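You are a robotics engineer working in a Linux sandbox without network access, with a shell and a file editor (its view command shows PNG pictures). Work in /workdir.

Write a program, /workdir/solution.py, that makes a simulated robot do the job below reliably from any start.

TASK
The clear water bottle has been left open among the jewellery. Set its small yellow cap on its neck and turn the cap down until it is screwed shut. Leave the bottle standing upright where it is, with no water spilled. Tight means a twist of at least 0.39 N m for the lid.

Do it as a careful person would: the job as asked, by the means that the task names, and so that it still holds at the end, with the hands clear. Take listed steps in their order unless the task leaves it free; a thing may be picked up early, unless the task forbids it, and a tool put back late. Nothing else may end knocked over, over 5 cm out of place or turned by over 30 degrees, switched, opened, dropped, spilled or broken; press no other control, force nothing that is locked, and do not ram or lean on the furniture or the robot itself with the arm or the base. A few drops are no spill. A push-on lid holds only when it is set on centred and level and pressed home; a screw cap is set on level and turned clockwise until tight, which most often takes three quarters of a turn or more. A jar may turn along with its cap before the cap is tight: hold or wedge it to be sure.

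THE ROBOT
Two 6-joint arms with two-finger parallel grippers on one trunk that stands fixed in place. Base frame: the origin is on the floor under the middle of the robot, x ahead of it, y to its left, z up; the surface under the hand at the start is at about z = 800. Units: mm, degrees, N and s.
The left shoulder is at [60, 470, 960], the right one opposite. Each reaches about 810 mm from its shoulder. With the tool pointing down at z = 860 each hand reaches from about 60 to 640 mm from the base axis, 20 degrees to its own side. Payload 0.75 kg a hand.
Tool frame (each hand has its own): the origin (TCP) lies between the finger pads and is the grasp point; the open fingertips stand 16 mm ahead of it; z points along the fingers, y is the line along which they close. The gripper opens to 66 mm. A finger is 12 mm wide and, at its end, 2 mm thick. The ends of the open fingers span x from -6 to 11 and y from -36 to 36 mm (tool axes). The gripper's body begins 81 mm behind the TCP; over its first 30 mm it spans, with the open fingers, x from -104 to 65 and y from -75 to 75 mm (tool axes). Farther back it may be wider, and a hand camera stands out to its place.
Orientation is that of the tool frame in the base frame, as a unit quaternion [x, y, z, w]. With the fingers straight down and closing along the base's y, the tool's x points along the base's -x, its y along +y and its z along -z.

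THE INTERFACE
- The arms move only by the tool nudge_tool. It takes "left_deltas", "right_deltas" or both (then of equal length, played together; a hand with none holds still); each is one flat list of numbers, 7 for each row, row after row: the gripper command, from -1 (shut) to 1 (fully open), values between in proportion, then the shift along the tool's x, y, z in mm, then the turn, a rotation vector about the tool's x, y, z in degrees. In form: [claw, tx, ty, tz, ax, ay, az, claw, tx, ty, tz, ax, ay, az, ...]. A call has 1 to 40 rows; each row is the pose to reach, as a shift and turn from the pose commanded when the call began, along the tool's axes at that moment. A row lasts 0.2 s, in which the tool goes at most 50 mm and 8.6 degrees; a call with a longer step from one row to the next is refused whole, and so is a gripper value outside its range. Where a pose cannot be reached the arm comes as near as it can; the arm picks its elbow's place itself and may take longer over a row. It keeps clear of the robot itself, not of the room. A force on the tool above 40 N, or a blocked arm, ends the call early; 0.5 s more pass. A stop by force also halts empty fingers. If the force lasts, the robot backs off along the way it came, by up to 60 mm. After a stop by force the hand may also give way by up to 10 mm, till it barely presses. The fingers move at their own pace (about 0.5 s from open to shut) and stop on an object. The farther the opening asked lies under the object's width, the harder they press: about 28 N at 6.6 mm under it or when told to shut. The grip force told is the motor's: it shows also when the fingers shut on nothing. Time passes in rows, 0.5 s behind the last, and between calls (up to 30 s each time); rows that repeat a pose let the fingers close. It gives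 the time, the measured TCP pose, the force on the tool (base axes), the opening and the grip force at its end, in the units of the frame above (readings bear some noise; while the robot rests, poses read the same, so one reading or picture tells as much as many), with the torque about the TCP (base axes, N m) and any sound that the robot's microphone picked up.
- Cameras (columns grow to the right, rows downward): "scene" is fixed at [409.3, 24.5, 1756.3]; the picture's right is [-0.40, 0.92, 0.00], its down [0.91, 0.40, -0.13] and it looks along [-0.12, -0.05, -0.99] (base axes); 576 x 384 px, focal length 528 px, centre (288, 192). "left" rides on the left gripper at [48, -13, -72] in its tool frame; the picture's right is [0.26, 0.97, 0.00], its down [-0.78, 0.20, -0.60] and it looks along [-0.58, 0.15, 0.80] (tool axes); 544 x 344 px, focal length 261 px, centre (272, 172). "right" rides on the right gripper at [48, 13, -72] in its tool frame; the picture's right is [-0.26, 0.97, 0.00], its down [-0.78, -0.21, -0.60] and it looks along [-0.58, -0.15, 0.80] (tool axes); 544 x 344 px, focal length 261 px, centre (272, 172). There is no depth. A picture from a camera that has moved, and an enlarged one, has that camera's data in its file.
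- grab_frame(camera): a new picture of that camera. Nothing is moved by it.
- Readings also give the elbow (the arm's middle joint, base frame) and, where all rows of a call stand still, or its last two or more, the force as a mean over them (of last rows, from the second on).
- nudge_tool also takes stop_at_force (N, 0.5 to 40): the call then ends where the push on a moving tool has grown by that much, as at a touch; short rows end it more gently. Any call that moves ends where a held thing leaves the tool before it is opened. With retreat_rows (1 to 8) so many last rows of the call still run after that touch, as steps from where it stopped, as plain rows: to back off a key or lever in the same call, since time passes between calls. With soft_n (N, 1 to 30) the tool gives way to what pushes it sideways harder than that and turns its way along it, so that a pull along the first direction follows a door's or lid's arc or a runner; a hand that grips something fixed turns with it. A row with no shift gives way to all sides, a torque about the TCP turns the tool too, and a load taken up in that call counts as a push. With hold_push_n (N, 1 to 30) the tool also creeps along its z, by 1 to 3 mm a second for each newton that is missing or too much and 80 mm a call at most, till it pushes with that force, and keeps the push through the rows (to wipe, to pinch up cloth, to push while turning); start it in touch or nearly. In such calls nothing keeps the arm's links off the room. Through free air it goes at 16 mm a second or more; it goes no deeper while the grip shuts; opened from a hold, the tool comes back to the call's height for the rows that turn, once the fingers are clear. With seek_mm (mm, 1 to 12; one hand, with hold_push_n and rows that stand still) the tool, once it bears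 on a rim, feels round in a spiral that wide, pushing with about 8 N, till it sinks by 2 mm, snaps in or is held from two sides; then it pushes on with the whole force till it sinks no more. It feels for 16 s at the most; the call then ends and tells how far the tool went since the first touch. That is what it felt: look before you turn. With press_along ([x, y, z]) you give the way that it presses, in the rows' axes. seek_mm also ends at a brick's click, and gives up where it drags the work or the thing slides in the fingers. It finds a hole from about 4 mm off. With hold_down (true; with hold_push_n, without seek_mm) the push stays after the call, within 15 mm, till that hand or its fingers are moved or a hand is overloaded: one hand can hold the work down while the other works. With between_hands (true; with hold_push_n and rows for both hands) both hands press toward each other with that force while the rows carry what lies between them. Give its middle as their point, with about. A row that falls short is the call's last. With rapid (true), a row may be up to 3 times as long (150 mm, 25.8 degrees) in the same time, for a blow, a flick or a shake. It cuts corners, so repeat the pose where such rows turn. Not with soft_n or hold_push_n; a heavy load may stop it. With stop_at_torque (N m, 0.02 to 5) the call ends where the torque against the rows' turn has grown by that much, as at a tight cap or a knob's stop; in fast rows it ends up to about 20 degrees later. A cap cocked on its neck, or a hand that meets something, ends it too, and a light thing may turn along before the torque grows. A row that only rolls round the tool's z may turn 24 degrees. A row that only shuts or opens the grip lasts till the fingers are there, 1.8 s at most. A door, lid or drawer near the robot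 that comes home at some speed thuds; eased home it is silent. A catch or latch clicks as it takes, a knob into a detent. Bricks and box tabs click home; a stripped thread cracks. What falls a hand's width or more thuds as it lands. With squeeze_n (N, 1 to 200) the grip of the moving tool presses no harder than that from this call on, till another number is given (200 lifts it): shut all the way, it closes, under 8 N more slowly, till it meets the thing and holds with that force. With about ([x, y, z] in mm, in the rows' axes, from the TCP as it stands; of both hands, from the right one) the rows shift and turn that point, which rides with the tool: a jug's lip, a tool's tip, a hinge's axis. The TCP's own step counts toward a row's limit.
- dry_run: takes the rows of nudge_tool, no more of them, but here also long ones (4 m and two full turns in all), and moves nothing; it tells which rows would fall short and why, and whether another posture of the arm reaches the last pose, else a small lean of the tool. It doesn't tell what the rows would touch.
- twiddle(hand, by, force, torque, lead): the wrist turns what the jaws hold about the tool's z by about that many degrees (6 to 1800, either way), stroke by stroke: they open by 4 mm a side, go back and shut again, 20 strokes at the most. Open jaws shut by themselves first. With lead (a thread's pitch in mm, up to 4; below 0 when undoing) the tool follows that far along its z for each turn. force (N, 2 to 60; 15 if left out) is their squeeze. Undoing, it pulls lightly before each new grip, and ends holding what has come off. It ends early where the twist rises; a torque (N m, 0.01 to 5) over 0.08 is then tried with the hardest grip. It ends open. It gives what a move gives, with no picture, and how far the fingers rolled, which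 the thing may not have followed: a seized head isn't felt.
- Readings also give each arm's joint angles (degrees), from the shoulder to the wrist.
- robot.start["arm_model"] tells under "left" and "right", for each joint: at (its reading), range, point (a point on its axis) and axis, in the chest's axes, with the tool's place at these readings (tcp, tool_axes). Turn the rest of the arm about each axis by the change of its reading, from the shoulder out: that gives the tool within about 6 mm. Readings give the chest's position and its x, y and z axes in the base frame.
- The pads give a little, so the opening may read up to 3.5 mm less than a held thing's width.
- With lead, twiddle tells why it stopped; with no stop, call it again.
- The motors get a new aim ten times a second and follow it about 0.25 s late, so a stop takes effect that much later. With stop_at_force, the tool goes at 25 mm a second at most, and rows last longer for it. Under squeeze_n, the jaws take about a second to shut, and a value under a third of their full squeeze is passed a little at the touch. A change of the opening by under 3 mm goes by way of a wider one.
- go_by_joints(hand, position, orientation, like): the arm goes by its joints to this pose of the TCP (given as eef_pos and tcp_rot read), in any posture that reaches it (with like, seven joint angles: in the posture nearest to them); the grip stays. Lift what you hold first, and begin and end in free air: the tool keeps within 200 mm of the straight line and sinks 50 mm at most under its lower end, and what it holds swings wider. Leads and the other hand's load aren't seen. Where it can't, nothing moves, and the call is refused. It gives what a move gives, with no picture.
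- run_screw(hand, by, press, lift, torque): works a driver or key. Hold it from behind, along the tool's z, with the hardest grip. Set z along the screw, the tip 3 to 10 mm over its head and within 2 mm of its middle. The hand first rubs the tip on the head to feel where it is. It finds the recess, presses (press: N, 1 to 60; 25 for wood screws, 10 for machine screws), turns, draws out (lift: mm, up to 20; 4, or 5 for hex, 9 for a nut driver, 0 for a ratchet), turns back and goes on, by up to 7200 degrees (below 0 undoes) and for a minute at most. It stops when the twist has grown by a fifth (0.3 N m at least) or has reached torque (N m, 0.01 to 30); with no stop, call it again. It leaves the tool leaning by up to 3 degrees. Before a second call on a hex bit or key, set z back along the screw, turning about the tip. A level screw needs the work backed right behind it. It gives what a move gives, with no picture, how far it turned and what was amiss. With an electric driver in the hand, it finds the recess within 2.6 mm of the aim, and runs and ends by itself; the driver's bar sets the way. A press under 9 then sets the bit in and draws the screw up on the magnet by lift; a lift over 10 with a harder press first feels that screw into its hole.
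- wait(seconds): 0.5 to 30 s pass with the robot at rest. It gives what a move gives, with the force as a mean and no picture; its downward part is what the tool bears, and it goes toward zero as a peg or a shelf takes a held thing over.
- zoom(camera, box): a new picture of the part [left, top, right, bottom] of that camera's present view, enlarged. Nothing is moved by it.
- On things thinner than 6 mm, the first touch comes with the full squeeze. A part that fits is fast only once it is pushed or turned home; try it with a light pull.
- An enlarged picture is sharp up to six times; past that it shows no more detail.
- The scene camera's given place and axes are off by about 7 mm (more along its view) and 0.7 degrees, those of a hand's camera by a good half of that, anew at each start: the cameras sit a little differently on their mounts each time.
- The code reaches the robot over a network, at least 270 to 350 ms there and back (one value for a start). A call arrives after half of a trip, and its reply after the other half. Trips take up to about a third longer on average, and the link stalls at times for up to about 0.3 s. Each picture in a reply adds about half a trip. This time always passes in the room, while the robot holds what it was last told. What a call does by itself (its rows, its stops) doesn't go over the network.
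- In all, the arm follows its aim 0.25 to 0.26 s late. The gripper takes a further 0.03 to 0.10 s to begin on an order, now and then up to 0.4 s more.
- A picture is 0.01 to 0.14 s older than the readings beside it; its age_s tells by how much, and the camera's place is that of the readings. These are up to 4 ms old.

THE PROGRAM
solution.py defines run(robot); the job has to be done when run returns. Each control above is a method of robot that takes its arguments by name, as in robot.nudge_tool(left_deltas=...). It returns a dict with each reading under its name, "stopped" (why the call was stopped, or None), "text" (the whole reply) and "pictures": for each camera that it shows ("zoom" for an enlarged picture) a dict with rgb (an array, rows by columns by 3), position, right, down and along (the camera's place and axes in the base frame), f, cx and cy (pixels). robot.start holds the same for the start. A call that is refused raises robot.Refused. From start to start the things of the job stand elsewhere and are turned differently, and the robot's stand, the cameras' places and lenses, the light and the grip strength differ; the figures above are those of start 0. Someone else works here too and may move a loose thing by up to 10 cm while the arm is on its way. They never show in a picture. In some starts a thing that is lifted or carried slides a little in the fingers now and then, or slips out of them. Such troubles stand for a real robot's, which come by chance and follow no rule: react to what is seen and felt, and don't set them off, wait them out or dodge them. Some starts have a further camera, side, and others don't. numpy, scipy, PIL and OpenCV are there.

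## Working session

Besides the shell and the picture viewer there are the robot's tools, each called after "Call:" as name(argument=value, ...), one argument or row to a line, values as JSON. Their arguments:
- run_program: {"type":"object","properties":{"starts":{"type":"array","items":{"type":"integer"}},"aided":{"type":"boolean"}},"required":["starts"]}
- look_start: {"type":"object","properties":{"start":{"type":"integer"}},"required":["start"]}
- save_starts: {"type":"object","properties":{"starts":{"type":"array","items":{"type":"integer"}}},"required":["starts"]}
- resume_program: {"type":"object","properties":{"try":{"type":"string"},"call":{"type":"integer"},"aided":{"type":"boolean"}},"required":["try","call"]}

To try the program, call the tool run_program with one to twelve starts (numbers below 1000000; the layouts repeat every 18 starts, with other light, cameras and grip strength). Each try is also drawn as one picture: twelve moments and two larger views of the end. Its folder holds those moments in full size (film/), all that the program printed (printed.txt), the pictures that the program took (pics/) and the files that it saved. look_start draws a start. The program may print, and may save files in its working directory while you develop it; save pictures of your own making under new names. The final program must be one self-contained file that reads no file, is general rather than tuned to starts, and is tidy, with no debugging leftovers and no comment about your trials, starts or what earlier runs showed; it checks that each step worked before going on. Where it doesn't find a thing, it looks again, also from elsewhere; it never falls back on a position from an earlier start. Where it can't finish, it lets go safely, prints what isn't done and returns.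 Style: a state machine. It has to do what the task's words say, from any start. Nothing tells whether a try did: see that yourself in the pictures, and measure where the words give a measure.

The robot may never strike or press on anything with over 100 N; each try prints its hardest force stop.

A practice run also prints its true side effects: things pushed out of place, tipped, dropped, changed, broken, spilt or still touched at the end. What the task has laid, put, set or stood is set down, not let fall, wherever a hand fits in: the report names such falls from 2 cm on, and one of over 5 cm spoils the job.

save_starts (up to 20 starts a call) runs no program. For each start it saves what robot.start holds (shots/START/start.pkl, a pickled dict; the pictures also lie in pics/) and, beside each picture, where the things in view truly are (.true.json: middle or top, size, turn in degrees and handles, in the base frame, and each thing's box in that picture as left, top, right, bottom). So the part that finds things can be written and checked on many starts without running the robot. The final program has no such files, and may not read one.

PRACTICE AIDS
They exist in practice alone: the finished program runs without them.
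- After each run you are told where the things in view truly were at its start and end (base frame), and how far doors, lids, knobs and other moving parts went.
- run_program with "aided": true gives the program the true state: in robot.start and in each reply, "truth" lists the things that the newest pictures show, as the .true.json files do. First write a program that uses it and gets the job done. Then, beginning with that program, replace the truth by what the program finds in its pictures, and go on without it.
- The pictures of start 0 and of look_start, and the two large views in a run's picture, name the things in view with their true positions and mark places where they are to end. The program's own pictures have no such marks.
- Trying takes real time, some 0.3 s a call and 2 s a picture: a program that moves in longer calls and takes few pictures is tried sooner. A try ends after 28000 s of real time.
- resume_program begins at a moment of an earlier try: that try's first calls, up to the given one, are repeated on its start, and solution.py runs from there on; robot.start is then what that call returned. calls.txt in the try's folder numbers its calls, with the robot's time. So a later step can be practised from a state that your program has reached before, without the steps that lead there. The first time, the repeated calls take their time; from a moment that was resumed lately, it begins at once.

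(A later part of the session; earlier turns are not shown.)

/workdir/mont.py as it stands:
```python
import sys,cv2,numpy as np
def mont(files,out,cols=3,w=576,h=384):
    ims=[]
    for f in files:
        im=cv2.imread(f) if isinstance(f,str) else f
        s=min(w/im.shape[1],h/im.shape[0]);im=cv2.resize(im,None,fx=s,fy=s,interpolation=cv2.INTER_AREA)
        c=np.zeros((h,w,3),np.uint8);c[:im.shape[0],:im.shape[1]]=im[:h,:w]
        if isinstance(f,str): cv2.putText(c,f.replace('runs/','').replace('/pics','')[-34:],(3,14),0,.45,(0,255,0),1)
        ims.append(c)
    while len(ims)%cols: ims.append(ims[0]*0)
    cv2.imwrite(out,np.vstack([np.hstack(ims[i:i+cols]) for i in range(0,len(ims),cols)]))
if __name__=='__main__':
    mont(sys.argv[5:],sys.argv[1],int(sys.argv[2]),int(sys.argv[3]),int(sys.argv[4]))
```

```bash
cd /workdir && sed -n 480,1000p main.py
```

```text
    def within_reach(self, position, axes):
        """The position, drawn level toward the shoulder as far as the arm's length demands."""
        wrist = position - WRIST_TO_TCP * axes[:, 2] - self.shoulder
        excess = norm(wrist[:2]) - np.sqrt(FULL_REACH ** 2 - wrist[2] ** 2)
        return position - max(excess, 0.0) * unit(at_height(wrist, 0))

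    def elbow_and_wrist(self, position, axes):
        wrist, span = position - WRIST_TO_TCP * axes[:, 2], min(self.stretch(position, axes), FULL_REACH)
        along = (UPPER_ARM ** 2 - FOREARM ** 2 + span ** 2) / (2 * span)
        frame = frame_about(unit(wrist - self.shoulder), UP)
        return self.shoulder + frame @ [np.sqrt(UPPER_ARM ** 2 - along ** 2), 0, along], wrist

    def wrist_bend(self, position, axes):
        """The angle between forearm and hand.  With none, the wrist cannot turn sideways."""
        elbow, wrist = self.elbow_and_wrist(position, axes)
        return angle_between(wrist - elbow, axes[:, 2])

    def jacobian(self, position, axes):
        """The tool's motion (see motion) for a degree of each joint."""
        elbow, wrist = self.elbow_and_wrist(position, axes)
        left = unit(np.cross(UP, wrist - self.shoulder))
        hinge = unit(np.cross(wrist - elbow, axes[:, 2]) + 1e-6 * left)
        directions = np.array([UP, left, left, unit(wrist - elbow), hinge * np.sign(hinge @ left), axes[:, 2]])
        levers = position - np.array([self.shoulder, self.shoulder, elbow, wrist, wrist, wrist])
        return np.radians(np.c_[np.cross(directions, levers), WRIST_TO_TCP * directions]).T

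    @staticmethod
    def motion(start, end):
        """Shift and turn between two poses, the turn as an arc about the wrist."""
        return np.r_[end[0] - start[0], WRIST_TO_TCP * np.radians(rotation_vector(end[1] @ start[1].T))]

    def joint_change(self, pose, motion):
        jacobian = self.jacobian(*pose)
        return np.linalg.solve(jacobian.T @ jacobian + 0.02 * np.eye(6), jacobian.T @ motion)

    def check(self, reply):
        if reply["stopped"]:
            self.command = self.pose
            raise Stopped(reply["stopped"])
        if "out of reach" in reply["text"]:
            shortfall, self.command = norm(self.command[0] - self.position), self.pose
            if shortfall > 40:
                raise Stopped(f"the {self.name} hand fell short of its goal")

    def play(self, poses):
        for first in range(0, len(poses), 40):
            origin, frame = self.command
            rows = []
            for position, axes in poses[first:first + 40]:
                self.command = (self.within_reach(position, axes), axes)
                rows += [self.claw, *(frame.T @ (self.command[0] - origin)), *rotation_vector(frame.T @ axes)]
            self.check(self.link.call("nudge_tool", **{f"{self.name}_deltas": [float(x) for x in rows]}))

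    def go(self, position, axes=None, pace=25.0, free=True):
        """Command a straight move, pace mm a row.  A long one through free air shows the sag."""
        start = origin, frame = self.command
        turn = np.zeros(3) if axes is None else rotation_vector(axes @ frame.T)
        rows = int(max(norm(position - origin) / pace, norm(turn) / 6.0)) + 1
        self.play([(origin + (position - origin) * share, rotation(turn * share) @ frame)
                   for share in np.arange(1, rows + 1) / rows])
        if free and self.wrist_bend(*self.pose) > 15:
            early, late = (self.joint_change(pose, self.motion(start, self.command)) for pose in (start, self.pose))
            steady = np.minimum(early * np.sign(late), np.abs(late)) > 2 * PLAY + 1.5
            lead = self.joint_change(self.pose, self.motion(self.pose, self.command))
            self.sag = np.where(steady, lead - PLAY * np.sign(late), self.sag)

    def steer(self, position, axes, pace=10.0, after=None):
        """Move to a pose, with each joint's aim leading by what its friction takes.

        In touch with something, give the pose aimed at before as after: no push builds up then.
        """
        goal = (self.within_reach(position, axes), axes)
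        need = self.joint_change(goal, self.motion(after or self.pose, goal))
        lead = self.sag if after else self.joint_change(self.pose, self.motion(self.pose, self.command))
        lacking = self.sag + PLAY * np.sign(need) - lead
        enough = (np.abs(need) < 3) & (lacking * need < 0)
        offset = self.jacobian(*goal) @ (lead + np.where(enough, 0, lacking) * np.clip(np.abs(need) / 0.1, 0, 1))
        self.go(goal[0] + offset[:3], rotation(np.degrees(offset[3:] / WRIST_TO_TCP)) @ axes, pace, not after)

    def swing(self, position, axes):
        """Go by the joints, to a pose that needs the wrist turned over or back."""
        self.command = (position, axes)
        self.check(self.link.call("go_by_joints", hand=self.name, position=position.tolist(), like=self.easy_posture,
                                  orientation=Rotation.from_matrix(axes).as_quat().tolist()))

    def grip(self, claw):
        self.claw = claw
        self.play([self.command] * 2)

    def let_go(self, claw=1.0):
        """Ease any downward push, then open the fingers."""
        self.steer(self.position + 0.5 * UP, self.axes, after=self.pose)
        self.grip(claw)

    def rise(self, z=TRAVEL_Z):
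        if self.position[2] < z - 10:
            self.steer(at_height(self.position, z), self.axes, 25.0)

    def parking_pose(self, heading=45.0, lean=20.0):
        """The hand drawn back toward its shoulder, looking over the table."""
        heading *= -self.side
        return at_height(self.shoulder + 340 * ahead(heading), 1140), attitude(heading, lean)

    def park(self, heading=45.0, lean=20.0):
        if self.axes[2, 2] > 0.3:
            self.swing(*self.parking_pose())
        self.rise()
        self.go(*self.parking_pose(heading, lean), 35.0)


# ---------------------------------------------------------------- the job

class Job:
    """A state machine: each state is a method that checks its step and gives the next state."""

    VISITS = {"regrip": 30, "turn_cap": 30, "inspect": 4}  # how often a state may be entered; else 10

    def __init__(self, robot):
        self.link = Link(robot)
        self.arms = [Arm(self.link, "left"), Arm(self.link, "right")]
        self.fixed_cameras = [Camera(self.link, name) for name in robot.start["pictures"]
                              if name not in ("left", "right")]
        self.fixed_cameras.sort(key=lambda camera: camera.lens.axes[2, 2])
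        self.capper, self.holder = self.arms
        self.carrier = None                 # the arm that has the loose cap
        self.bottle = self.cap = None       # rough places of the ring and of the loose cap
        self.ring = self.axis = None        # the ring and the bottle's axis as the capper sees them
        self.held = self.held_axis = None   # the cap in the tool frame of the hand that has it
        self.hold_heading = self.first_heading = self.last_heading = 0.0
        self.drift = np.zeros(3)            # how the neck seems to move to the capper over a stroke
        self.overturned = self.at_bottle = self.on_neck = False
        self.turned = self.twist = 0.0

    def run(self):
        state, visits = self.prepare, Counter()
        try:
            while state is not None:
                visits[state.__name__] += 1
                if visits[state.__name__] > self.VISITS.get(state.__name__, 10):
                    raise GiveUp(f"the step '{state.__name__}' keeps failing")
                try:
                    state = state()
                except Stopped:
                    state = self.recover
        except (GiveUp, self.link.robot.Refused) as reason:
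            self.let_go_safely()
            where = "on the neck but not known to be tight" if self.on_neck else "not on the bottle"
            print(f"Not done: the cap is {where}; {reason}.")

    # ---- finding and planning

    def look_for(self, outline, z):
        """Search with the fixed cameras, then with the free hands' from several places."""
        for camera in self.fixed_cameras:
            place = camera.search(outline, z)
            if place is not None:
                return place
        for heading, lean in ((45, 20), (45, 40), (20, 30), (70, 30), (0, 10), (30, 52), (45, 0)):
            for arm in self.arms:
                arm.park(heading, lean)
            for camera in [arm.camera for arm in self.arms if arm is not self.carrier] + self.fixed_cameras:
                place = camera.search(outline, z)
                if place is not None:
                    for arm in self.arms:
                        arm.park()
                    return place
        return None

    def find_bottle(self):
        self.bottle = self.look_for(ring_outline, RING_Z)
        if self.bottle is None:
            raise GiveUp("the bottle is nowhere to be seen")
        self.capper, self.holder = sorted(self.arms, key=lambda arm: arm.distance_to(self.bottle))
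        self.plan_headings()

    def plan_headings(self):
        """Share the room round the bottle: the holder's heading and the ends of a stroke."""
        capper, holder, away = self.capper, self.holder, self.capper.side
        hold = self.bottle - HOLD_BELOW_RING * UP
        self.hold_heading = holder.bearing_to(hold)
        for _ in range(25):
            if holder.stretch(hold, attitude(self.hold_heading + away, 90)) < FULL_REACH - 6:
                self.hold_heading += away
        top = self.bottle + 30 * UP
        headings = [heading for heading in capper.bearing_to(top) + np.arange(-50, 51)
                    if capper.stretch(top - 4 * ahead(heading), attitude(heading, LEAN)) < EASY_REACH + 6
                    and away * (self.hold_heading - heading) >= HANDS_APART]
        if len(headings) < 20 or holder.distance_to(hold) > FULL_REACH + WRIST_TO_TCP + 25:
            raise GiveUp("the bottle stands beyond the reach of both hands together")
        self.first_heading, self.last_heading = headings[-1], headings[0]

    def pick_heading(self, arm, cap):
        """The heading from which a hand gets at a cap on the table best, or None."""
        choices = []
        for change in range(-80, 81, 4):
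            heading = arm.bearing_to(cap) + change
            axes = attitude(heading, LEAN)
            places = [cap - axes @ (PICK_POINT + [0, 0, back]) for back in (0, 90)]
            gap = min(bottle_clearance(place, axes, self.bottle) for place in places)
            bend = min(arm.wrist_bend(place, axes) for place in places)
            if gap > 8 and bend > 14 and max(arm.stretch(place, axes) for place in places) < EASY_REACH:
                choices.append((min(gap, 55) + 2 * min(bend, 25) - 0.3 * abs(change), heading))
        return max(choices)[1] if choices else None

    def choose_picker(self):
        """The arm for the loose cap.  An overturned cap changes hands, so it is the holder's first."""
        for arm in (self.holder, self.capper) if self.overturned else (self.capper, self.holder):
            if self.pick_heading(arm, self.cap) is not None:
                return arm
        raise GiveUp("the cap lies out of reach")

    def shared_spot(self):
        """The place on the table nearest to the cap's last one that both hands get at with ease."""
        spots = lattice(np.arange(340, 421, 40), np.arange(-120, 121, 40), [CAP_Z])
        for spot in sorted(spots, key=lambda spot: norm(spot - self.cap)):
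            if norm((spot - self.bottle)[:2]) > 110 and all(
                    self.pick_heading(arm, spot) is not None for arm in self.arms):
                return spot
        return self.cap

    def see_neck(self, slack, cap=None, cap_axis=None):
        """Sight the ring and the cap in one picture of the capper's; None if either is missed.

        The cap is looked for at the given place, else on the neck.
        """
        middle = self.ring + 6 * self.axis if cap is None else (self.ring + cap) / 2
        view = self.capper.camera.close_up(middle, 22 + norm(middle - self.ring) + slack / 2)
        if cap is None:
            cap = find(view, cap_outline, self.ring + 12 * self.axis, slack, self.axis)
            ring = cap and find(view, ring_outline, cap.centre - 12.5 * self.axis, 3.5, self.axis)
        else:
            cap = find(view, cap_outline, cap, 9.0, cap_axis)
            ring = cap and find(view, ring_outline, self.ring, slack, self.axis)
        if ring is None or norm(cap.centre - ring.centre) < 8:
            return None
        self.ring, self.axis = ring.centre, unit(self.axis + 2 * ring.axis)
        return cap

    def over_ring(self, cap):
        """A sighted cap's distance from the bottle's axis and its height over the ring."""
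        height = float((cap.centre - self.ring) @ self.axis)
        return norm(cap.centre - self.ring - height * self.axis), height

    def note_grasp(self, arm, cap):
        self.held, self.held_axis = arm.axes.T @ (cap.centre - arm.position), arm.axes.T @ cap.axis

    # ---- moves

    def close_on_cap(self, arm, cap, heading, grasp, side_play):
        """Bring the open fingers round a sighted cap, looking again after each move, and shut them."""
        axis = cap.axis
        for attempt in range(8):
            axes = aligning(UP, axis * np.sign(axis[2])) @ attitude(heading, LEAN)
            miss = rotation(-UP * heading) @ (cap.centre - arm.point(grasp))
            if np.all(np.abs(miss) < np.array([1.6, side_play, 1.0]) + 0.15 * attempt):
                self.note_grasp(arm, cap)
                arm.grip(-1)
                return arm.has_cap
            above = 16.0 if miss[2] < -30 else 5.0 if miss[2] < -8 and norm(miss[:2]) > 4 else 0.0
            arm.steer(cap.centre - axes @ grasp + above * UP, axes)
            cap = arm.camera.see(cap_outline, cap.centre, 9.0, axis)
            if cap is None:
                return False
            axis = unit(2 * axis + cap.axis)
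        return False

    def hover(self, heading, grasp, back, height, aside=0.0):
        """Bring a point of the capper's hand so far behind the ring, over it and to its left."""
        axes = attitude(heading, LEAN)
        self.capper.steer(self.ring + rotation(UP * heading) @ [-back, aside, height] - axes @ grasp, axes, 20.0)

    def view_capped_neck(self, heading):
        """Swing the open capper round to a heading and sight the cap on the neck, or None."""
        stroke = self.first_heading - self.last_heading
        self.ring = self.ring + self.drift * (self.capper.heading - heading) / stroke
        for back, height, slack in ((24, 30, 16.0), (45, 32, 24.0), (70, 45, 32.0)):
            self.hover(heading, TURN_POINT, back, height)
            cap = self.see_neck(slack)
            if cap is not None:
                return cap
        return None

    def open_over_neck(self):
        """Open the capper's fingers and draw them just clear of the cap."""
        arm = self.capper
        if arm.has_cap:
            self.ring = arm.point(self.held) - 12 * self.axis
        arm.let_go(0.8)
        self.hover(arm.heading, TURN_POINT, 24, 30)

    def holder_gate(self):
        """Two poses between which the holder swings level in its arm's own plane, short of the bottle."""
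        arm = self.holder
        heading = arm.bearing_to(self.bottle)
        base = arm.shoulder + min(arm.distance_to(self.bottle) - 130, 520) * ahead(heading)
        return ((at_height(base - 40 * ahead(heading), TRAVEL_Z + 20), attitude(heading, 20)),
                (at_height(base, RING_Z + 20), attitude(heading, 90)))

    def release_bottle(self):
        arm = self.holder
        if not self.at_bottle:
            return
        arm.grip(1)
        if norm((arm.position - self.bottle)[:2]) < 80:
            arm.steer(at_height(arm.position, RING_Z - 20), arm.axes)
            arm.go(arm.command[0] - 80 * ahead(arm.heading), pace=15.0)
        for pose in reversed(self.holder_gate()):
            arm.go(*pose)
        self.at_bottle = False
        arm.park()

    def put_cap_down(self, spot):
        """Lower the carried cap until the table bears it, and let go."""
        arm = self.carrier
        heading = self.pick_heading(arm, spot)
        axes = attitude(arm.bearing_to(spot) + 30 if heading is None else heading, LEAN)
        arm.park()
        arm.go(at_height(spot, TRAVEL_Z), axes)
        arm.steer(at_height(spot, TABLE + 60), axes, 25.0)
        for _ in range(16):
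            z = arm.position[2]
            arm.go(arm.command[0] - 7 * UP, pace=3.0)
            if z - arm.position[2] < 1.0:
                break
        arm.grip(1)
        self.carrier = None
        arm.park()

    def let_go_safely(self):
        steps = [self.open_over_neck] if self.on_neck and self.capper.claw < 0 else []
        steps += [self.capper.park, self.release_bottle]
        if self.carrier is not None:
            steps.append(lambda: self.put_cap_down(self.shared_spot()))
        for step in steps + [self.holder.park]:
            try:
                step()
            except (Stopped, self.link.robot.Refused) as reason:
                print(f"While letting go: {reason}")

    # ---- states

    def prepare(self):
        """Clear the view of the table and find how the hands' cameras sit."""
        for arm in self.arms:
            for lean in (20, 5, 30):
                arm.park(lean=lean)
                if arm.camera.calibrate():
                    break
            else:
                raise GiveUp(f"the {arm.name} camera does not show its fingers")
            arm.easy_posture = arm.reading("joint angles").tolist()
        return self.locate

    def locate(self):
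        self.find_bottle()
        self.cap = self.look_for(cap_outline, CAP_Z)
        if self.cap is None:
            raise GiveUp("the cap is nowhere to be seen")
        return self.pick_cap

    def pick_cap(self):
        arm = self.choose_picker()
        heading = self.pick_heading(arm, self.cap)
        axes = attitude(heading, LEAN)
        lookout = self.cap - axes @ (PICK_POINT + [0, 0, 90])
        arm.go(at_height(lookout, TRAVEL_Z + 10), axes, 35.0)
        arm.steer(lookout, axes, 25.0)
        cap = find_loose_cap(arm.camera.close_up(self.cap, 60.0), self.cap, 40.0)
        if cap is not None:
            cap = find_loose_cap(arm.camera.close_up(cap.centre, 22.0), cap.centre, 4.0)
        if cap is not None:
            self.overturned = cap.axis[2] < 0
            if arm is self.choose_picker() and self.close_on_cap(arm, cap, heading, PICK_POINT, 2.5):
                self.carrier = arm
                arm.go(arm.command[0] + 60 * UP - 30 * ahead(heading), pace=12.0)
                return self.carry_cap
        arm.grip(1)
        arm.park()
        return self.locate

    def carry_cap(self):
        """Bring the cap, right way up in the capper's fingers, to where its camera shows the neck."""
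        self.carrier.rise()
        if not self.carrier.has_cap:
            return self.start_over
        if self.overturned:
            return self.hand_over
        if self.carrier is not self.capper:
            self.put_cap_down(self.shared_spot())
            return self.locate
        self.ring, self.axis = self.bottle, UP
        self.hover(self.first_heading, self.held, 80, 65, 80)
        return self.hold_bottle if self.capper.has_cap else self.start_over

    def hand_over(self):
        """Hold the overturned cap up from below, right way up, and take it with the other hand."""
        giver = self.carrier
        taker = self.holder if giver is self.capper else self.capper
        heading = giver.bearing_to(MEETING_PLACE) + 22 * giver.side
        axes = attitude(heading, 180 - LEAN) @ rotation([0, 0, 180])
        giver.go(MEETING_PLACE, attitude(heading, LEAN))
        giver.swing(MEETING_PLACE - axes @ self.held, axes)
        heading += 90 * giver.side
        axes = attitude(heading, LEAN)
        for back in (80, 110, 65):
            taker.grip(1)
            taker.steer(MEETING_PLACE - axes @ (TURN_POINT + [0, 0, back]), axes, 25.0)
            cap = taker.camera.see(cap_outline, MEETING_PLACE, 45.0)
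            if cap is not None and self.close_on_cap(taker, cap, heading, TURN_POINT, 1.2):
                self.carrier, self.overturned = taker, False
                giver.grip(1)
                giver.go(giver.command[0] - 70 * giver.axes[:, 2], pace=12.0)
                taker.go(taker.command[0] - 70 * ahead(heading))
                giver.park()
                return self.carry_cap
            if not giver.has_cap:
                return self.start_over
        raise GiveUp("the overturned cap does not pass from hand to hand")

    def hold_bottle(self):
        """Centre the holder's fingers on the neck, lower them to the bottle's shoulder and shut them."""
        arm = self.holder
        self.at_bottle = True
        for pose in self.holder_gate():
            arm.go(*pose)
        forward, axes = ahead(self.hold_heading), attitude(self.hold_heading, 90)
        arm.steer(self.bottle - 95 * forward, axes, 25.0)
        ring = arm.camera.see(ring_outline, self.bottle, 45.0)
        if ring is None:
            return self.relocate_bottle
        axis = unit(UP + 3 * (ring.axis - forward * (ring.axis @ forward)))
        axes = aligning(UP, axis) @ axes
        for short in (40, 0, 0, 0):
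            miss = arm.axes.T @ (ring.centre - 8 * axis - arm.position)
            if abs(miss[1]) < 2 and abs(miss[2]) < 4:
                break
            arm.steer(ring.centre - 8 * axis - short * forward, axes)
            ring = arm.camera.see(ring_outline, ring.centre, 11.0, axis)
            if ring is None:
                return self.relocate_bottle
        goal = ring.centre - HOLD_BELOW_RING * axis
        for _ in range(3):
            arm.steer(goal, axes, 8.0)
            if abs((goal - arm.position) @ axes[:, 1]) < 0.8 and abs(goal[2] - arm.position[2]) < 3:
                break
        arm.grip(-1)
        return self.sight_neck if 36 < arm.opening < 63 else self.relocate_bottle

    def relocate_bottle(self):
        self.release_bottle()
        self.capper.park(lean=LEAN)
        self.find_bottle()
        return self.carry_cap

    def sight_neck(self):
        """From beside the neck, see where it is and how the cap now sits in the fingers."""
        arm = self.capper
        self.ring, self.axis = self.bottle, UP
        for back, height, aside in ((75, 52, 78), (90, 52, 105), (60, 45, 55)):
            self.hover(self.first_heading, self.held, back, height, aside)
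            if not arm.has_cap:
                return self.start_over
            cap = arm.camera.see(cap_outline, arm.point(self.held), 12.0, arm.axes @ self.held_axis)
            ring = cap and arm.camera.see(ring_outline, self.ring, 38.0)
            if ring is not None:
                self.note_grasp(arm, cap)
                self.ring, self.axis = ring.centre, ring.axis
                self.hover(self.first_heading, self.held, 16, 35)
                return self.seat_cap
        return self.relocate_bottle

    def seat_cap(self):
        """Bring the cap level and centred over the rim, and lower it onto the thread."""
        arm, tilts = self.capper, []
        for attempt in range(14):
            if not arm.has_cap:
                return self.recover
            cap = self.see_neck(8.0 if attempt else 14.0, arm.point(self.held), arm.axes @ self.held_axis)
            if cap is None:
                break
            self.note_grasp(arm, cap)
            tilts.append(self.held_axis)
            aside, height = self.over_ring(cap)
            if height < ON_THREAD and aside < 2.5:
                self.carrier, self.on_neck, self.turned = None, True, 0.0
                self.open_over_neck()
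                return self.regrip
            if height > ON_RIM + 10:
                goal = ON_RIM + 6
            elif height < ON_RIM - 2 or (aside < 1.2 and height < ON_RIM + 4):
                goal = ON_THREAD - 4
            else:
                goal = ON_RIM + 1.5
            axes = aligning(arm.axes @ unit(np.mean(tilts[-3:], 0)), self.axis) @ arm.axes
            arm.steer(self.ring + goal * self.axis - axes @ self.held, axes, 5.0)
        arm.steer(arm.position + 30 * UP, arm.axes)
        return self.sight_neck

    def regrip(self):
        """Sight the cap from both ends of the stroke, and take it at the stroke's start."""
        end = self.view_capped_neck(self.last_heading)
        cap = self.view_capped_neck(self.first_heading)
        if cap is None:
            return self.start_over if end is None else self.regrip
        if end is not None:
            self.drift = end.centre - cap.centre
        if self.close_on_cap(self.capper, cap._replace(axis=self.axis), self.first_heading, TURN_POINT, 1.0):
            return self.turn_cap
        self.open_over_neck()
        return self.regrip

    def turn_cap(self):
        """One clockwise stroke about the bottle's axis, pushing lightly, until the twist is there."""
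        arm = self.capper
        pivot, start_axes = arm.point(self.held), arm.axes
        stroke = self.first_heading - self.last_heading
        aim, angle, strained, twists = (arm.position - 4 * UP, arm.axes), 0.0, 0.0, [0.0]
        while angle < stroke - 1 and strained < 24:
            step = min(4.0 if twists[-1] > TWIST_RISING else 11.0, stroke - angle)
            angle += step
```

```bash
cd /workdir && cat hook.py; echo ------; cat x1.py; echo -----; cat runs/015_start14/log.txt | cut -c1-260 | tail -60; cat sm.py; cat show.py
```

```text
# ================= development hook (not part of the final file)
import pickle, time as _t, traceback
np.set_printoptions(precision=1,suppress=True,linewidth=200)
_MOV=[];_LOG=[];_TXT=[];_J=[None];_N=[0]
def _p(*a): _TXT.append(' '.join(str(x) for x in a))
def _truth():
    T={t['name']:t for t in _J[0].link.readings.get('truth',[])}
    return ' '.join(f"{n[0]}{np.array(T[n]['centre'],int)}y{T[n]['yaw']:.0f}t{T[n]['tilt']}" for n in('water bottle','lid') if n in T)
_call=Link.call
def _c(self,control,**k):
    r=_call(self,control,**k);_N[0]+=1
    if control in('zoom','grab_frame'):
        p=dict(list(r['pictures'].values())[0]);p['rgb']=cv2.imencode('.png',np.ascontiguousarray(p['rgb']))[1]
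        cam=[c for c in _J[0].fixed_cameras+[a.camera for a in _J[0].arms] if c.name==k['camera']][0]
        p['position']=p['position']+cam.shift()
        _LOG.append(dict(cam=k['camera'],pic=p,finds=[],call=_N[0],truth=r.get('truth'),now={a:b for a,b in self.readings.items() if a.startswith(('left_','right_'))}))
    elif control in('nudge_tool','go_by_joints'):
        for a in _J[0].arms:
            if a.name+'_deltas' in k or k.get('hand')==a.name:
                o=[b for b in _J[0].arms if b is not a][0]
                odd=[l for l in r['text'].split('\n') if not l.startswith(('left_','right_','time','chest','left joints','right joints','head'))]
                _p(f"#{_N[0]} {r['time']} {a.name[0]}",a.position,'e',a.position-a.command[0],f"h{a.heading:.0f}",'F',a.reading('contact_force').round().astype(int),'Mz %.2f %.2f'%(a.reading('moment')[2],o.reading('moment')[2]),'g',a.opening,'q',np.delete(a.reading('joint angles'),2).round().astype(int),_truth(),*odd)
    return r
Link.call=_c
_st=Arm.steer
def _s(self,position,axes,pace=10.0,after=None):
    before=(self.pose,self.command,self.sag.copy())
    _st(self,position,axes,pace,after)
    _MOV.append(dict(arm=self.name,before=before,goal=(position,axes),pose=self.pose,command=self.command,after=after is not None,n=_N[0]))
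    _TXT[-1]=_TXT[-1].replace(' e ',' miss '+str(self.position-position)+' e ',1)
Arm.steer=_s
_find=find
def find(view,outline,guess,slack,axis=UP,*a,**k):
    s=_find(view,outline,guess,slack,axis,*a,**k)
    if view is None: _p('   OUT OF VIEW');return s
    e=_LOG[-1];e['finds'].append((outline.__name__,np.array(guess),slack,np.array(axis),None if s is None else tuple(s)))
    t=f"   p{len(_LOG)-1} {e['cam']} {outline.__name__[:4]}"
    if s is None:_p(t,'MISS',guess)
    else:
        arm=[a for a in _J[0].arms if a.name==e['cam']]
        _p(t,s.centre,'d',s.centre-guess,'tilt',np.degrees(s.axis[:2]),'v' if s.axis[2]<0 else '',f"{s.contrast:.2f} {s.fit:.2f}",*(['tool',arm[0].axes.T@(s.centre-arm[0].position)] if arm else []))
    return s
_or=Job.over_ring
def _o(self,cap):
    r=_or(self,cap);_p('   OVER %.1f %.1f ang %.1f'%(*r,angle_between(cap.axis,self.axis)));return r
Job.over_ring=_o
def _wrap(n):
    f=getattr(Job,n)
    def g(self,*a):
        _p('STATE',n,self.link.readings['time'],f"turned {self.turned:.0f} twist {self.twist:.2f} heads {self.hold_heading:.0f} {self.first_heading:.0f} {self.last_heading:.0f} drift",self.drift);return f(self,*a)
    g.__name__=n;setattr(Job,n,g)
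_names=[n for n in vars(Job) if callable(getattr(Job,n)) and not n.startswith('__')]
for _n in _names[_names.index('prepare'):]+['let_go_safely']:_wrap(_n)
def run(robot):
    if 'left' not in robot.start.get('pictures',{}) or 'scene' not in robot.start['pictures'] or 'arm_model' not in robot.start:
        P={}
        for c in('scene','side','left','right'):
            try:P.update(robot.grab_frame(camera=c)['pictures'])
            except Exception:pass
        robot.start.update(robot.wait(seconds=0.5));robot.start['pictures']=P
        robot.start.setdefault('arm_model',{'left':{'point':[0,[60,470,0]]},'right':{'point':[0,[60,-470,0]]}})
    j=_J[0]=Job(robot)
    for a in j.arms:
        if a.reading('grip_force')>5:a.claw=-1
    try: (globals().get('EXP') or Job.run)(j)
    finally:
        _p('END',j.link.readings['time'],'mount',*[a.camera.error for a in j.arms],'cpu %.0f'%_t.process_time())
        import re;pickle.dump(_MOV,open('mov.pkl','wb'));open('log.txt','w').write(re.sub(r' +',' ',re.sub(r'\[ +','[',re.sub(r' +\]',']','\n'.join(_TXT))))+'\n');pickle.dump(_LOG,open('log.pkl','wb'))
------
def EXP(j):
    a=j.arms[0];a.camera.error=np.array([-8.3,-2.1,1.1])
    a.command=(a.position-[1.7,0.7,-13],a.axes)
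    p0,ax=a.pose
    for off,w,n in(((0,0),5,6),((-2,1),6,6),((5,-2),6,6),((2,3),6,3),((1,-4),8,3)):
        a.steer(p0+[*off,8],ax);a.steer(p0+[*off,-1],ax)
        r=j.link.call('nudge_tool',left_deltas=[-1,0,0,0,0,0,0]*10,hold_push_n=n,seek_mm=w,press_along=(a.command[1].T@-UP).tolist())
        j.link.call('grab_frame',camera='left')
        a.steer(a.position+[0,0,12],ax)
-----
#1 75.5 l [502.3 187. 1049.2] miss [-3.5 0.5 2.6] e [-0.3 0.3 -18.9] h-25 F [0 -1 -9] Mz -0.02 0.01 g 30.2 q [34 5 99 -8 28 16] w[513 181 907]y3t0 l[508 182 1034]y-81t2
#2 77.2 l [505.8 186. 1038.6] miss [0. -0.5 1.] e [0.6 -0.9 7.8] h-26 F [2 -3 7] Mz 0.06 0.01 g 30.2 q [34 6 101 -8 24 16] w[513 181 907]y3t0 l[511 181 1024]y-82t3
#3 80.9 l [506.5 186.9 1028.] e [1.3 0. -2.8] h-25 F [3 -2 3] Mz 0.05 0.04 g 30.2 q [34 6 103 -10 20 19] w[512 181 907]y3t0 l[512 181 1013]y-81t1 the left tool went since the first touch: [-0.1, 1.4, -5.9] stopped in row 10 (left hand): it sank and bears again
#5 83.3 l [505.2 184.8 1035.8] miss [-1.3 -2.1 -4.2] e [-0.3 1.6 -8.8] h-26 F [-4 6 -6] Mz -0.01 -0.05 g 30.2 q [34 6 101 -6 25 14] w[510 184 907]y3t1 l[510 180 1021]y-82t1
#6 84.9 l [501.7 191.4 1057.6] miss [-2.1 3.9 11.] e [0.4 2.3 -18.] h-25 F [1 1 -9] Mz -0.04 -0.08 g 30.2 q [34 4 99 -8 28 16] w[510 184 907]y3t1 l[507 186 1042]y-81t1
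#7 86.6 l [501.4 186.2 1045.8] miss [-2.4 -1.3 8.2] e [0.8 -0.6 6.6] h-25 F [1 -1 5] Mz 0.05 -0.06 g 30.2 q [34 5 100 -10 26 18] w[510 184 907]y3t1 l[507 181 1031]y-81t1
#8 96.1 l [508.5 184.7 1028.5] e [7.9 -2.1 -10.7] h-26 F [2 0 3] Mz 0.02 0.02 g 30.2 q [34 6 103 -10 20 17] w[512 182 907]y3t2 l[514 179 1014]y-82t2 the left tool went since the first touch: [5.8, -0.5, -6.4] stopped in row 10 (left hand): it sank and bears ag
#10 98.0 l [510.1 182.7 1033.6] miss [1.6 -2. -6.9] e [6.4 3.6 -14.6] h-26 F [-10 9 -7] Mz -0.06 0.03 g 30.2 q [34 7 101 -7 22 15] w[512 182 907]y3t2 l[515 177 1019]y-82t2
#11 99.5 l [514.9 174.6 1055.] miss [4.1 -9.9 8.4] e [3. 1.1 -16.9] h-27 F [-6 5 -5] Mz -0.02 0.00 g 30.2 q [34 7 98 -8 24 16] w[512 182 907]y3t2 l[520 169 1040]y-82t0
#12 100.8 l [521.3 181.8 1056.] miss [10.5 -2.7 18.4] e [4.7 -2.3 -1.6] h-26 F [2 -3 8] Mz 0.07 0.03 g 30.2 q [33 7 98 -7 22 15] w[512 182 907]y3t2 l[527 176 1041]y-81t1
#13 119.9 l [519.9 182.2 1033.1] e [3.3 -1.9 -24.5] h-25 F [8 -4 11] Mz -0.10 -0.02 g 30.2 q [33 7 103 -15 15 23] w[509 184 907]y5t1 l[525 176 1019]y-80t3 the left tool went since the first touch: [-5.2, 2.1, -2.0]
#15 122.0 l [523. 178. 1033.8] miss [3.1 -4.2 -11.3] e [-5.1 -0.6 -41.3] h-26 F [-13 8 -3] Mz -0.04 -0.06 g 30.2 q [33 8 101 -10 17 18] w[509 183 907]y5t1 l[528 172 1019]y-81t4
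#16 124.3 l [512.7 169.5 1067.4] miss [4.9 -20. 20.8] e [-7.3 1.4 -61.9] h-30 F [1 -2 -6] Mz -0.02 -0.01 g 30.2 q [34 5 101 1 17 6] w[509 183 907]y5t1 l[518 162 1052]y-85t1
#17 125.8 l [531.6 179.3 1072.] miss [23.8 -10.2 34.4] e [-10.8 2.2 -41.2] h-25 F [-12 9 -1] Mz 0.13 -0.04 g 30.2 q [34 6 99 -19 16 27] w[509 183 907]y5t1 l[538 172 1058]y-79t2
#18 138.7 l [543.1 172.5 1009.8] e [0.7 -4.6 -103.4] h-25 F [0 -1 2] Mz 0.41 0.01 g 30.2 q [34 13 104 -64 6 72] w[510 183 907]y5t1 l[550 165 996]y-79t4
#20 141.3 l [568.6 151.1 998.8] miss [25.5 -21.4 -23.] e [15.2 12.4 -78.6] h-31 F [-13 17 14] Mz -0.05 -0.21 g 30.2 q [31 19 96 40 6 -34] w[524 172 909]y3t10 l[572 140 983]y-86t3
#21 144.2 l [534.2 172.9 1006.4] miss [27.4 -9.6 -40.2] e [24.1 24.7 -115.2] h-30 F [32 3 6] Mz -0.22 -0.70 g 30.2 q [31 12 105 34 5 -28] w[504 187 907]y6t3 l[538 163 990]y-85t2
#22 145.2 l [533.8 171.3 1007.4] miss [27. -11.2 -30.2] e [21.4 22.6 -104.9] h-30 F [17 9 8] Mz -0.43 -0.55 g 30.2 q [31 12 105 40 4 -34] w[504 187 907]y6t3 l[538 161 991]y-86t3
#23 162.3 l [539.3 168.2 1001.5] e [26.9 19.5 -110.8] h-27 F [15 4 0] Mz -0.43 -0.36 g 30.2 q [32 13 105 122 1 -111] w[507 184 907]y5t0 l[544 155 988]y-82t7 left hand out of reach, approached as far as the arm can: row 10 (row 10: the arm can't take that pose 
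#25 164.1 l [539. 168.3 1001.6] e [-12.5 41.2 -76.8] h-27 F [6 10 4] Mz -0.22 -0.46 g 30.2 q [32 13 105 124 0 -113] w[507 184 907]y5t0 l[544 155 988]y-82t7 left hand out of reach, approached as far as the arm can: row 1 (row 1: joint 4 at its end (1 is at the 
END 164.1 mount [-8.3 -2.1 1.1] [0. 0. 0.] cpu 1
import sys,re,glob
# short summary of runs: sm.py 014
for d in sorted(glob.glob(f'runs/{sys.argv[1]}_*'),key=lambda d:int(d.split('start')[1])):
    L=open(d+'/log.txt').read().split('\n')
    st=[l.split()[1] for l in L if l.startswith('STATE')]
    ab=' '.join({'regrip':'r','turn_cap':'t','prepare':'','locate':'loc','pick_cap':'pick','carry_cap':'carry','hold_bottle':'hold','sight_neck':'sight','seat_cap':'seat'}.get(s,s) for s in st)
    W=[re.search(r'w\[(.*?)\]y(-?\d+)t(\d+)',l) for l in L];W=[w for w in W if w]
    tr=''
    if W:
        P=[[int(x) for x in w.group(1).split()] for w in W]
        tr=f"w{P[0][:2]}->{P[-1][:2]} dyaw {(int(W[-1].group(2))-int(W[0].group(2))+180)%360-180} maxtilt {max(int(w.group(3)) for w in W)}"
    ov=[l.split()[2] for l in L if 'OVER' in l]
    print(d[9:],ab,'|',tr,'| MISS',sum('MISS' in l for l in L),'oor',sum('out of reach' in l for l in L),'stop',sum('stopped' in l for l in L),'| over',len(ov),ov[-2:],'|',open(d+'/printed.txt').read().strip()[-90:].replace('Done: the cap is screwed home, ',''))
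import sys,pickle
from main import *
import main
from mont import mont
def load(run):
    log=pickle.load(open(f'runs/{run}/log.pkl','rb'))
    return log
def view_of(e):
    p=dict(e['pic']);p['rgb']=cv2.imdecode(p['rgb'],1);return View(p)
def draw(e,label=''):
    v=view_of(e);im=cv2.resize(v.rgb[:,:,::-1].astype(np.uint8),None,fx=2,fy=2)
    for name,guess,slack,axis,s in e['finds']:
        c,a=(guess,axis) if s is None else s[:2]
        for u in v.project(c+getattr(main,name)(v,c,a)[0])[::2]:cv2.circle(im,tuple((u*2).astype(int).tolist()),2,(0,0,255) if s is None else (0,255,0),-1)
    if e['cam'] in('left','right'):im=im[::-1,::-1].copy()
    cv2.putText(im,label,(5,35),0,1.2,(0,255,0),2);return im
if __name__=='__main__':
    ims=[]
    for arg in sys.argv[2:]:
        run,sel=arg.split(':');log=load(run)
        ims+=[draw(log[i],f"{run[4:]} p{i} {log[i]['cam']}") for i in eval(f'[{sel}]')]
    k=int(sys.argv[1]);mont(ims,'/tmp/m.png',k,1600//k,1012//k)
```

```bash
cd /workdir && sed -n 1000,1100p main.py; wc -l main.py; python sm.py 014; ls runs | tail -30; nproc
```

```text
            angle += step
            axes = rotation(-self.axis * angle) @ start_axes
            last, aim = aim, (pivot + self.drift * angle / stroke - 4 * UP - axes @ self.held, axes)
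            arm.steer(*aim, after=last)
            if not arm.has_cap:
                break
            # Joint friction adds to the turning wrist's reading and takes from the holding one's.
            twists.append((arm.reading("moment")[2] - self.holder.reading("moment")[2]) / 2)
            strained += step * (min(twists[-2:]) > TWIST_RISING)
            self.turned += step
            self.twist = max(self.twist, min(twists[-2:]))
            if self.twist > TWIST_AIM:
                break
        self.open_over_neck()
        if self.twist > TWIST_AIM or strained >= 24:
            return self.inspect
        if self.turned > 1000:
            raise GiveUp("the cap turns without getting tight")
        return self.regrip

    def inspect(self):
        """The cap resists: see that it sits low on the neck and that the twist was enough."""
        cap = self.view_capped_neck(self.capper.heading)
        if cap is None or self.over_ring(cap)[1] > SCREWED_HOME or self.twist < TIGHT + 0.05:
            self.twist = 0.0
            return self.regrip
        return self.finish

    def finish(self):
        """Take both hands away and see that the shut bottle stands where it stood."""
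        self.capper.park()
        self.release_bottle()
        top = self.bottle + 11 * UP
        if all(camera.confirm(cap_outline, top, top[2], 25.0) is None for camera in self.fixed_cameras):
            print("Not confirmed: no fixed camera shows the cap over the bottle's place.")
        print(f"Done: the cap is screwed home, turned {self.turned:.0f} degrees to {self.twist:.2f} N m.")
        return None

    def recover(self):
        """After a stop or a slip, go on from wherever the cap now is."""
        arm = self.capper
        if self.carrier is not None and self.carrier.has_cap:
            self.carrier.rise()
            return self.relocate_bottle
        if self.holder.claw < 0 and self.at_bottle and norm((arm.position - self.ring)[:2]) < 45:
            self.carrier, self.on_neck = None, True
            self.open_over_neck()
            return self.regrip
        return self.finish if self.on_neck and self.twist > TIGHT else self.start_over

    def start_over(self):
        """The cap is neither in a hand nor on the neck: clear the table's view and look for it."""
        self.carrier, self.on_neck, self.twist = None, False, 0.0
        self.capper.grip(1)
        self.capper.park()
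        self.release_bottle()
        self.holder.grip(1)
        self.holder.park()
        return self.locate


def run(robot):
    Job(robot).run()
1062 main.py
start2  loc pick carry hold sight seat r t r t r t r t inspect r t inspect finish | w[528, 60]->[528, 62] dyaw -12 maxtilt 2 | MISS 4 oor 0 stop 0 | over 8 ['13.9', '10.1'] | turned 312 degrees to 0.67 N m.
start5  loc pick carry hold relocate_bottle carry hold sight seat r t r t r t r t r t r t r t inspect r t inspect r t inspect r t r t inspect r start_over loc let_go_safely | w[618, 89]->[610, 95] dyaw -135 maxtilt 3 | MISS 106 oor 0 stop 0 | over 6 ['22.8', '15.6'] | Not done: the cap is not on the bottle; the cap is nowhere to be seen.
start7  loc pick carry hold sight seat r t r t r t inspect finish | w[473, -14]->[472, -18] dyaw -3 maxtilt 2 | MISS 0 oor 0 stop 0 | over 5 ['14.0', '9.6'] | turned 273 degrees to 0.61 N m.
start9  loc pick carry hold sight seat r r t r t recover r r t recover recover r t inspect finish | w[478, -3]->[474, -4] dyaw -11 maxtilt 2 | MISS 5 oor 0 stop 3 | over 7 ['15.3', '11.7'] | turned 291 degrees to 0.59 N m.
start12  loc pick carry hold sight seat r t r t r t inspect finish | w[455, -49]->[457, -46] dyaw -2 maxtilt 2 | MISS 3 oor 0 stop 0 | over 4 ['15.6', '8.7'] | turned 272 degrees to 0.60 N m.
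start14  loc pick carry hold sight seat sight seat sight seat sight seat sight seat sight seat sight seat sight seat sight seat sight seat let_go_safely | w[513, 181]->[511, 183] dyaw 1 maxtilt 1 | MISS 9 oor 0 stop 0 | over 14 ['19.6', '20.8'] | Not done: the cap is not on the bottle; the step 'sight_neck' keeps failing.
003_start3
004_start0
005_start0
005_start8
008_start0
009_start0
010_start0
011_start0
012_start0
012_start14
012_start4
013_start0
013_start1
013_start11
013_start12
013_start13
013_start14
013_start2
013_start28
013_start5
013_start6
013_start7
013_start9
014_start12
014_start14
014_start2
014_start5
014_start7
014_start9
015_start14
2
```

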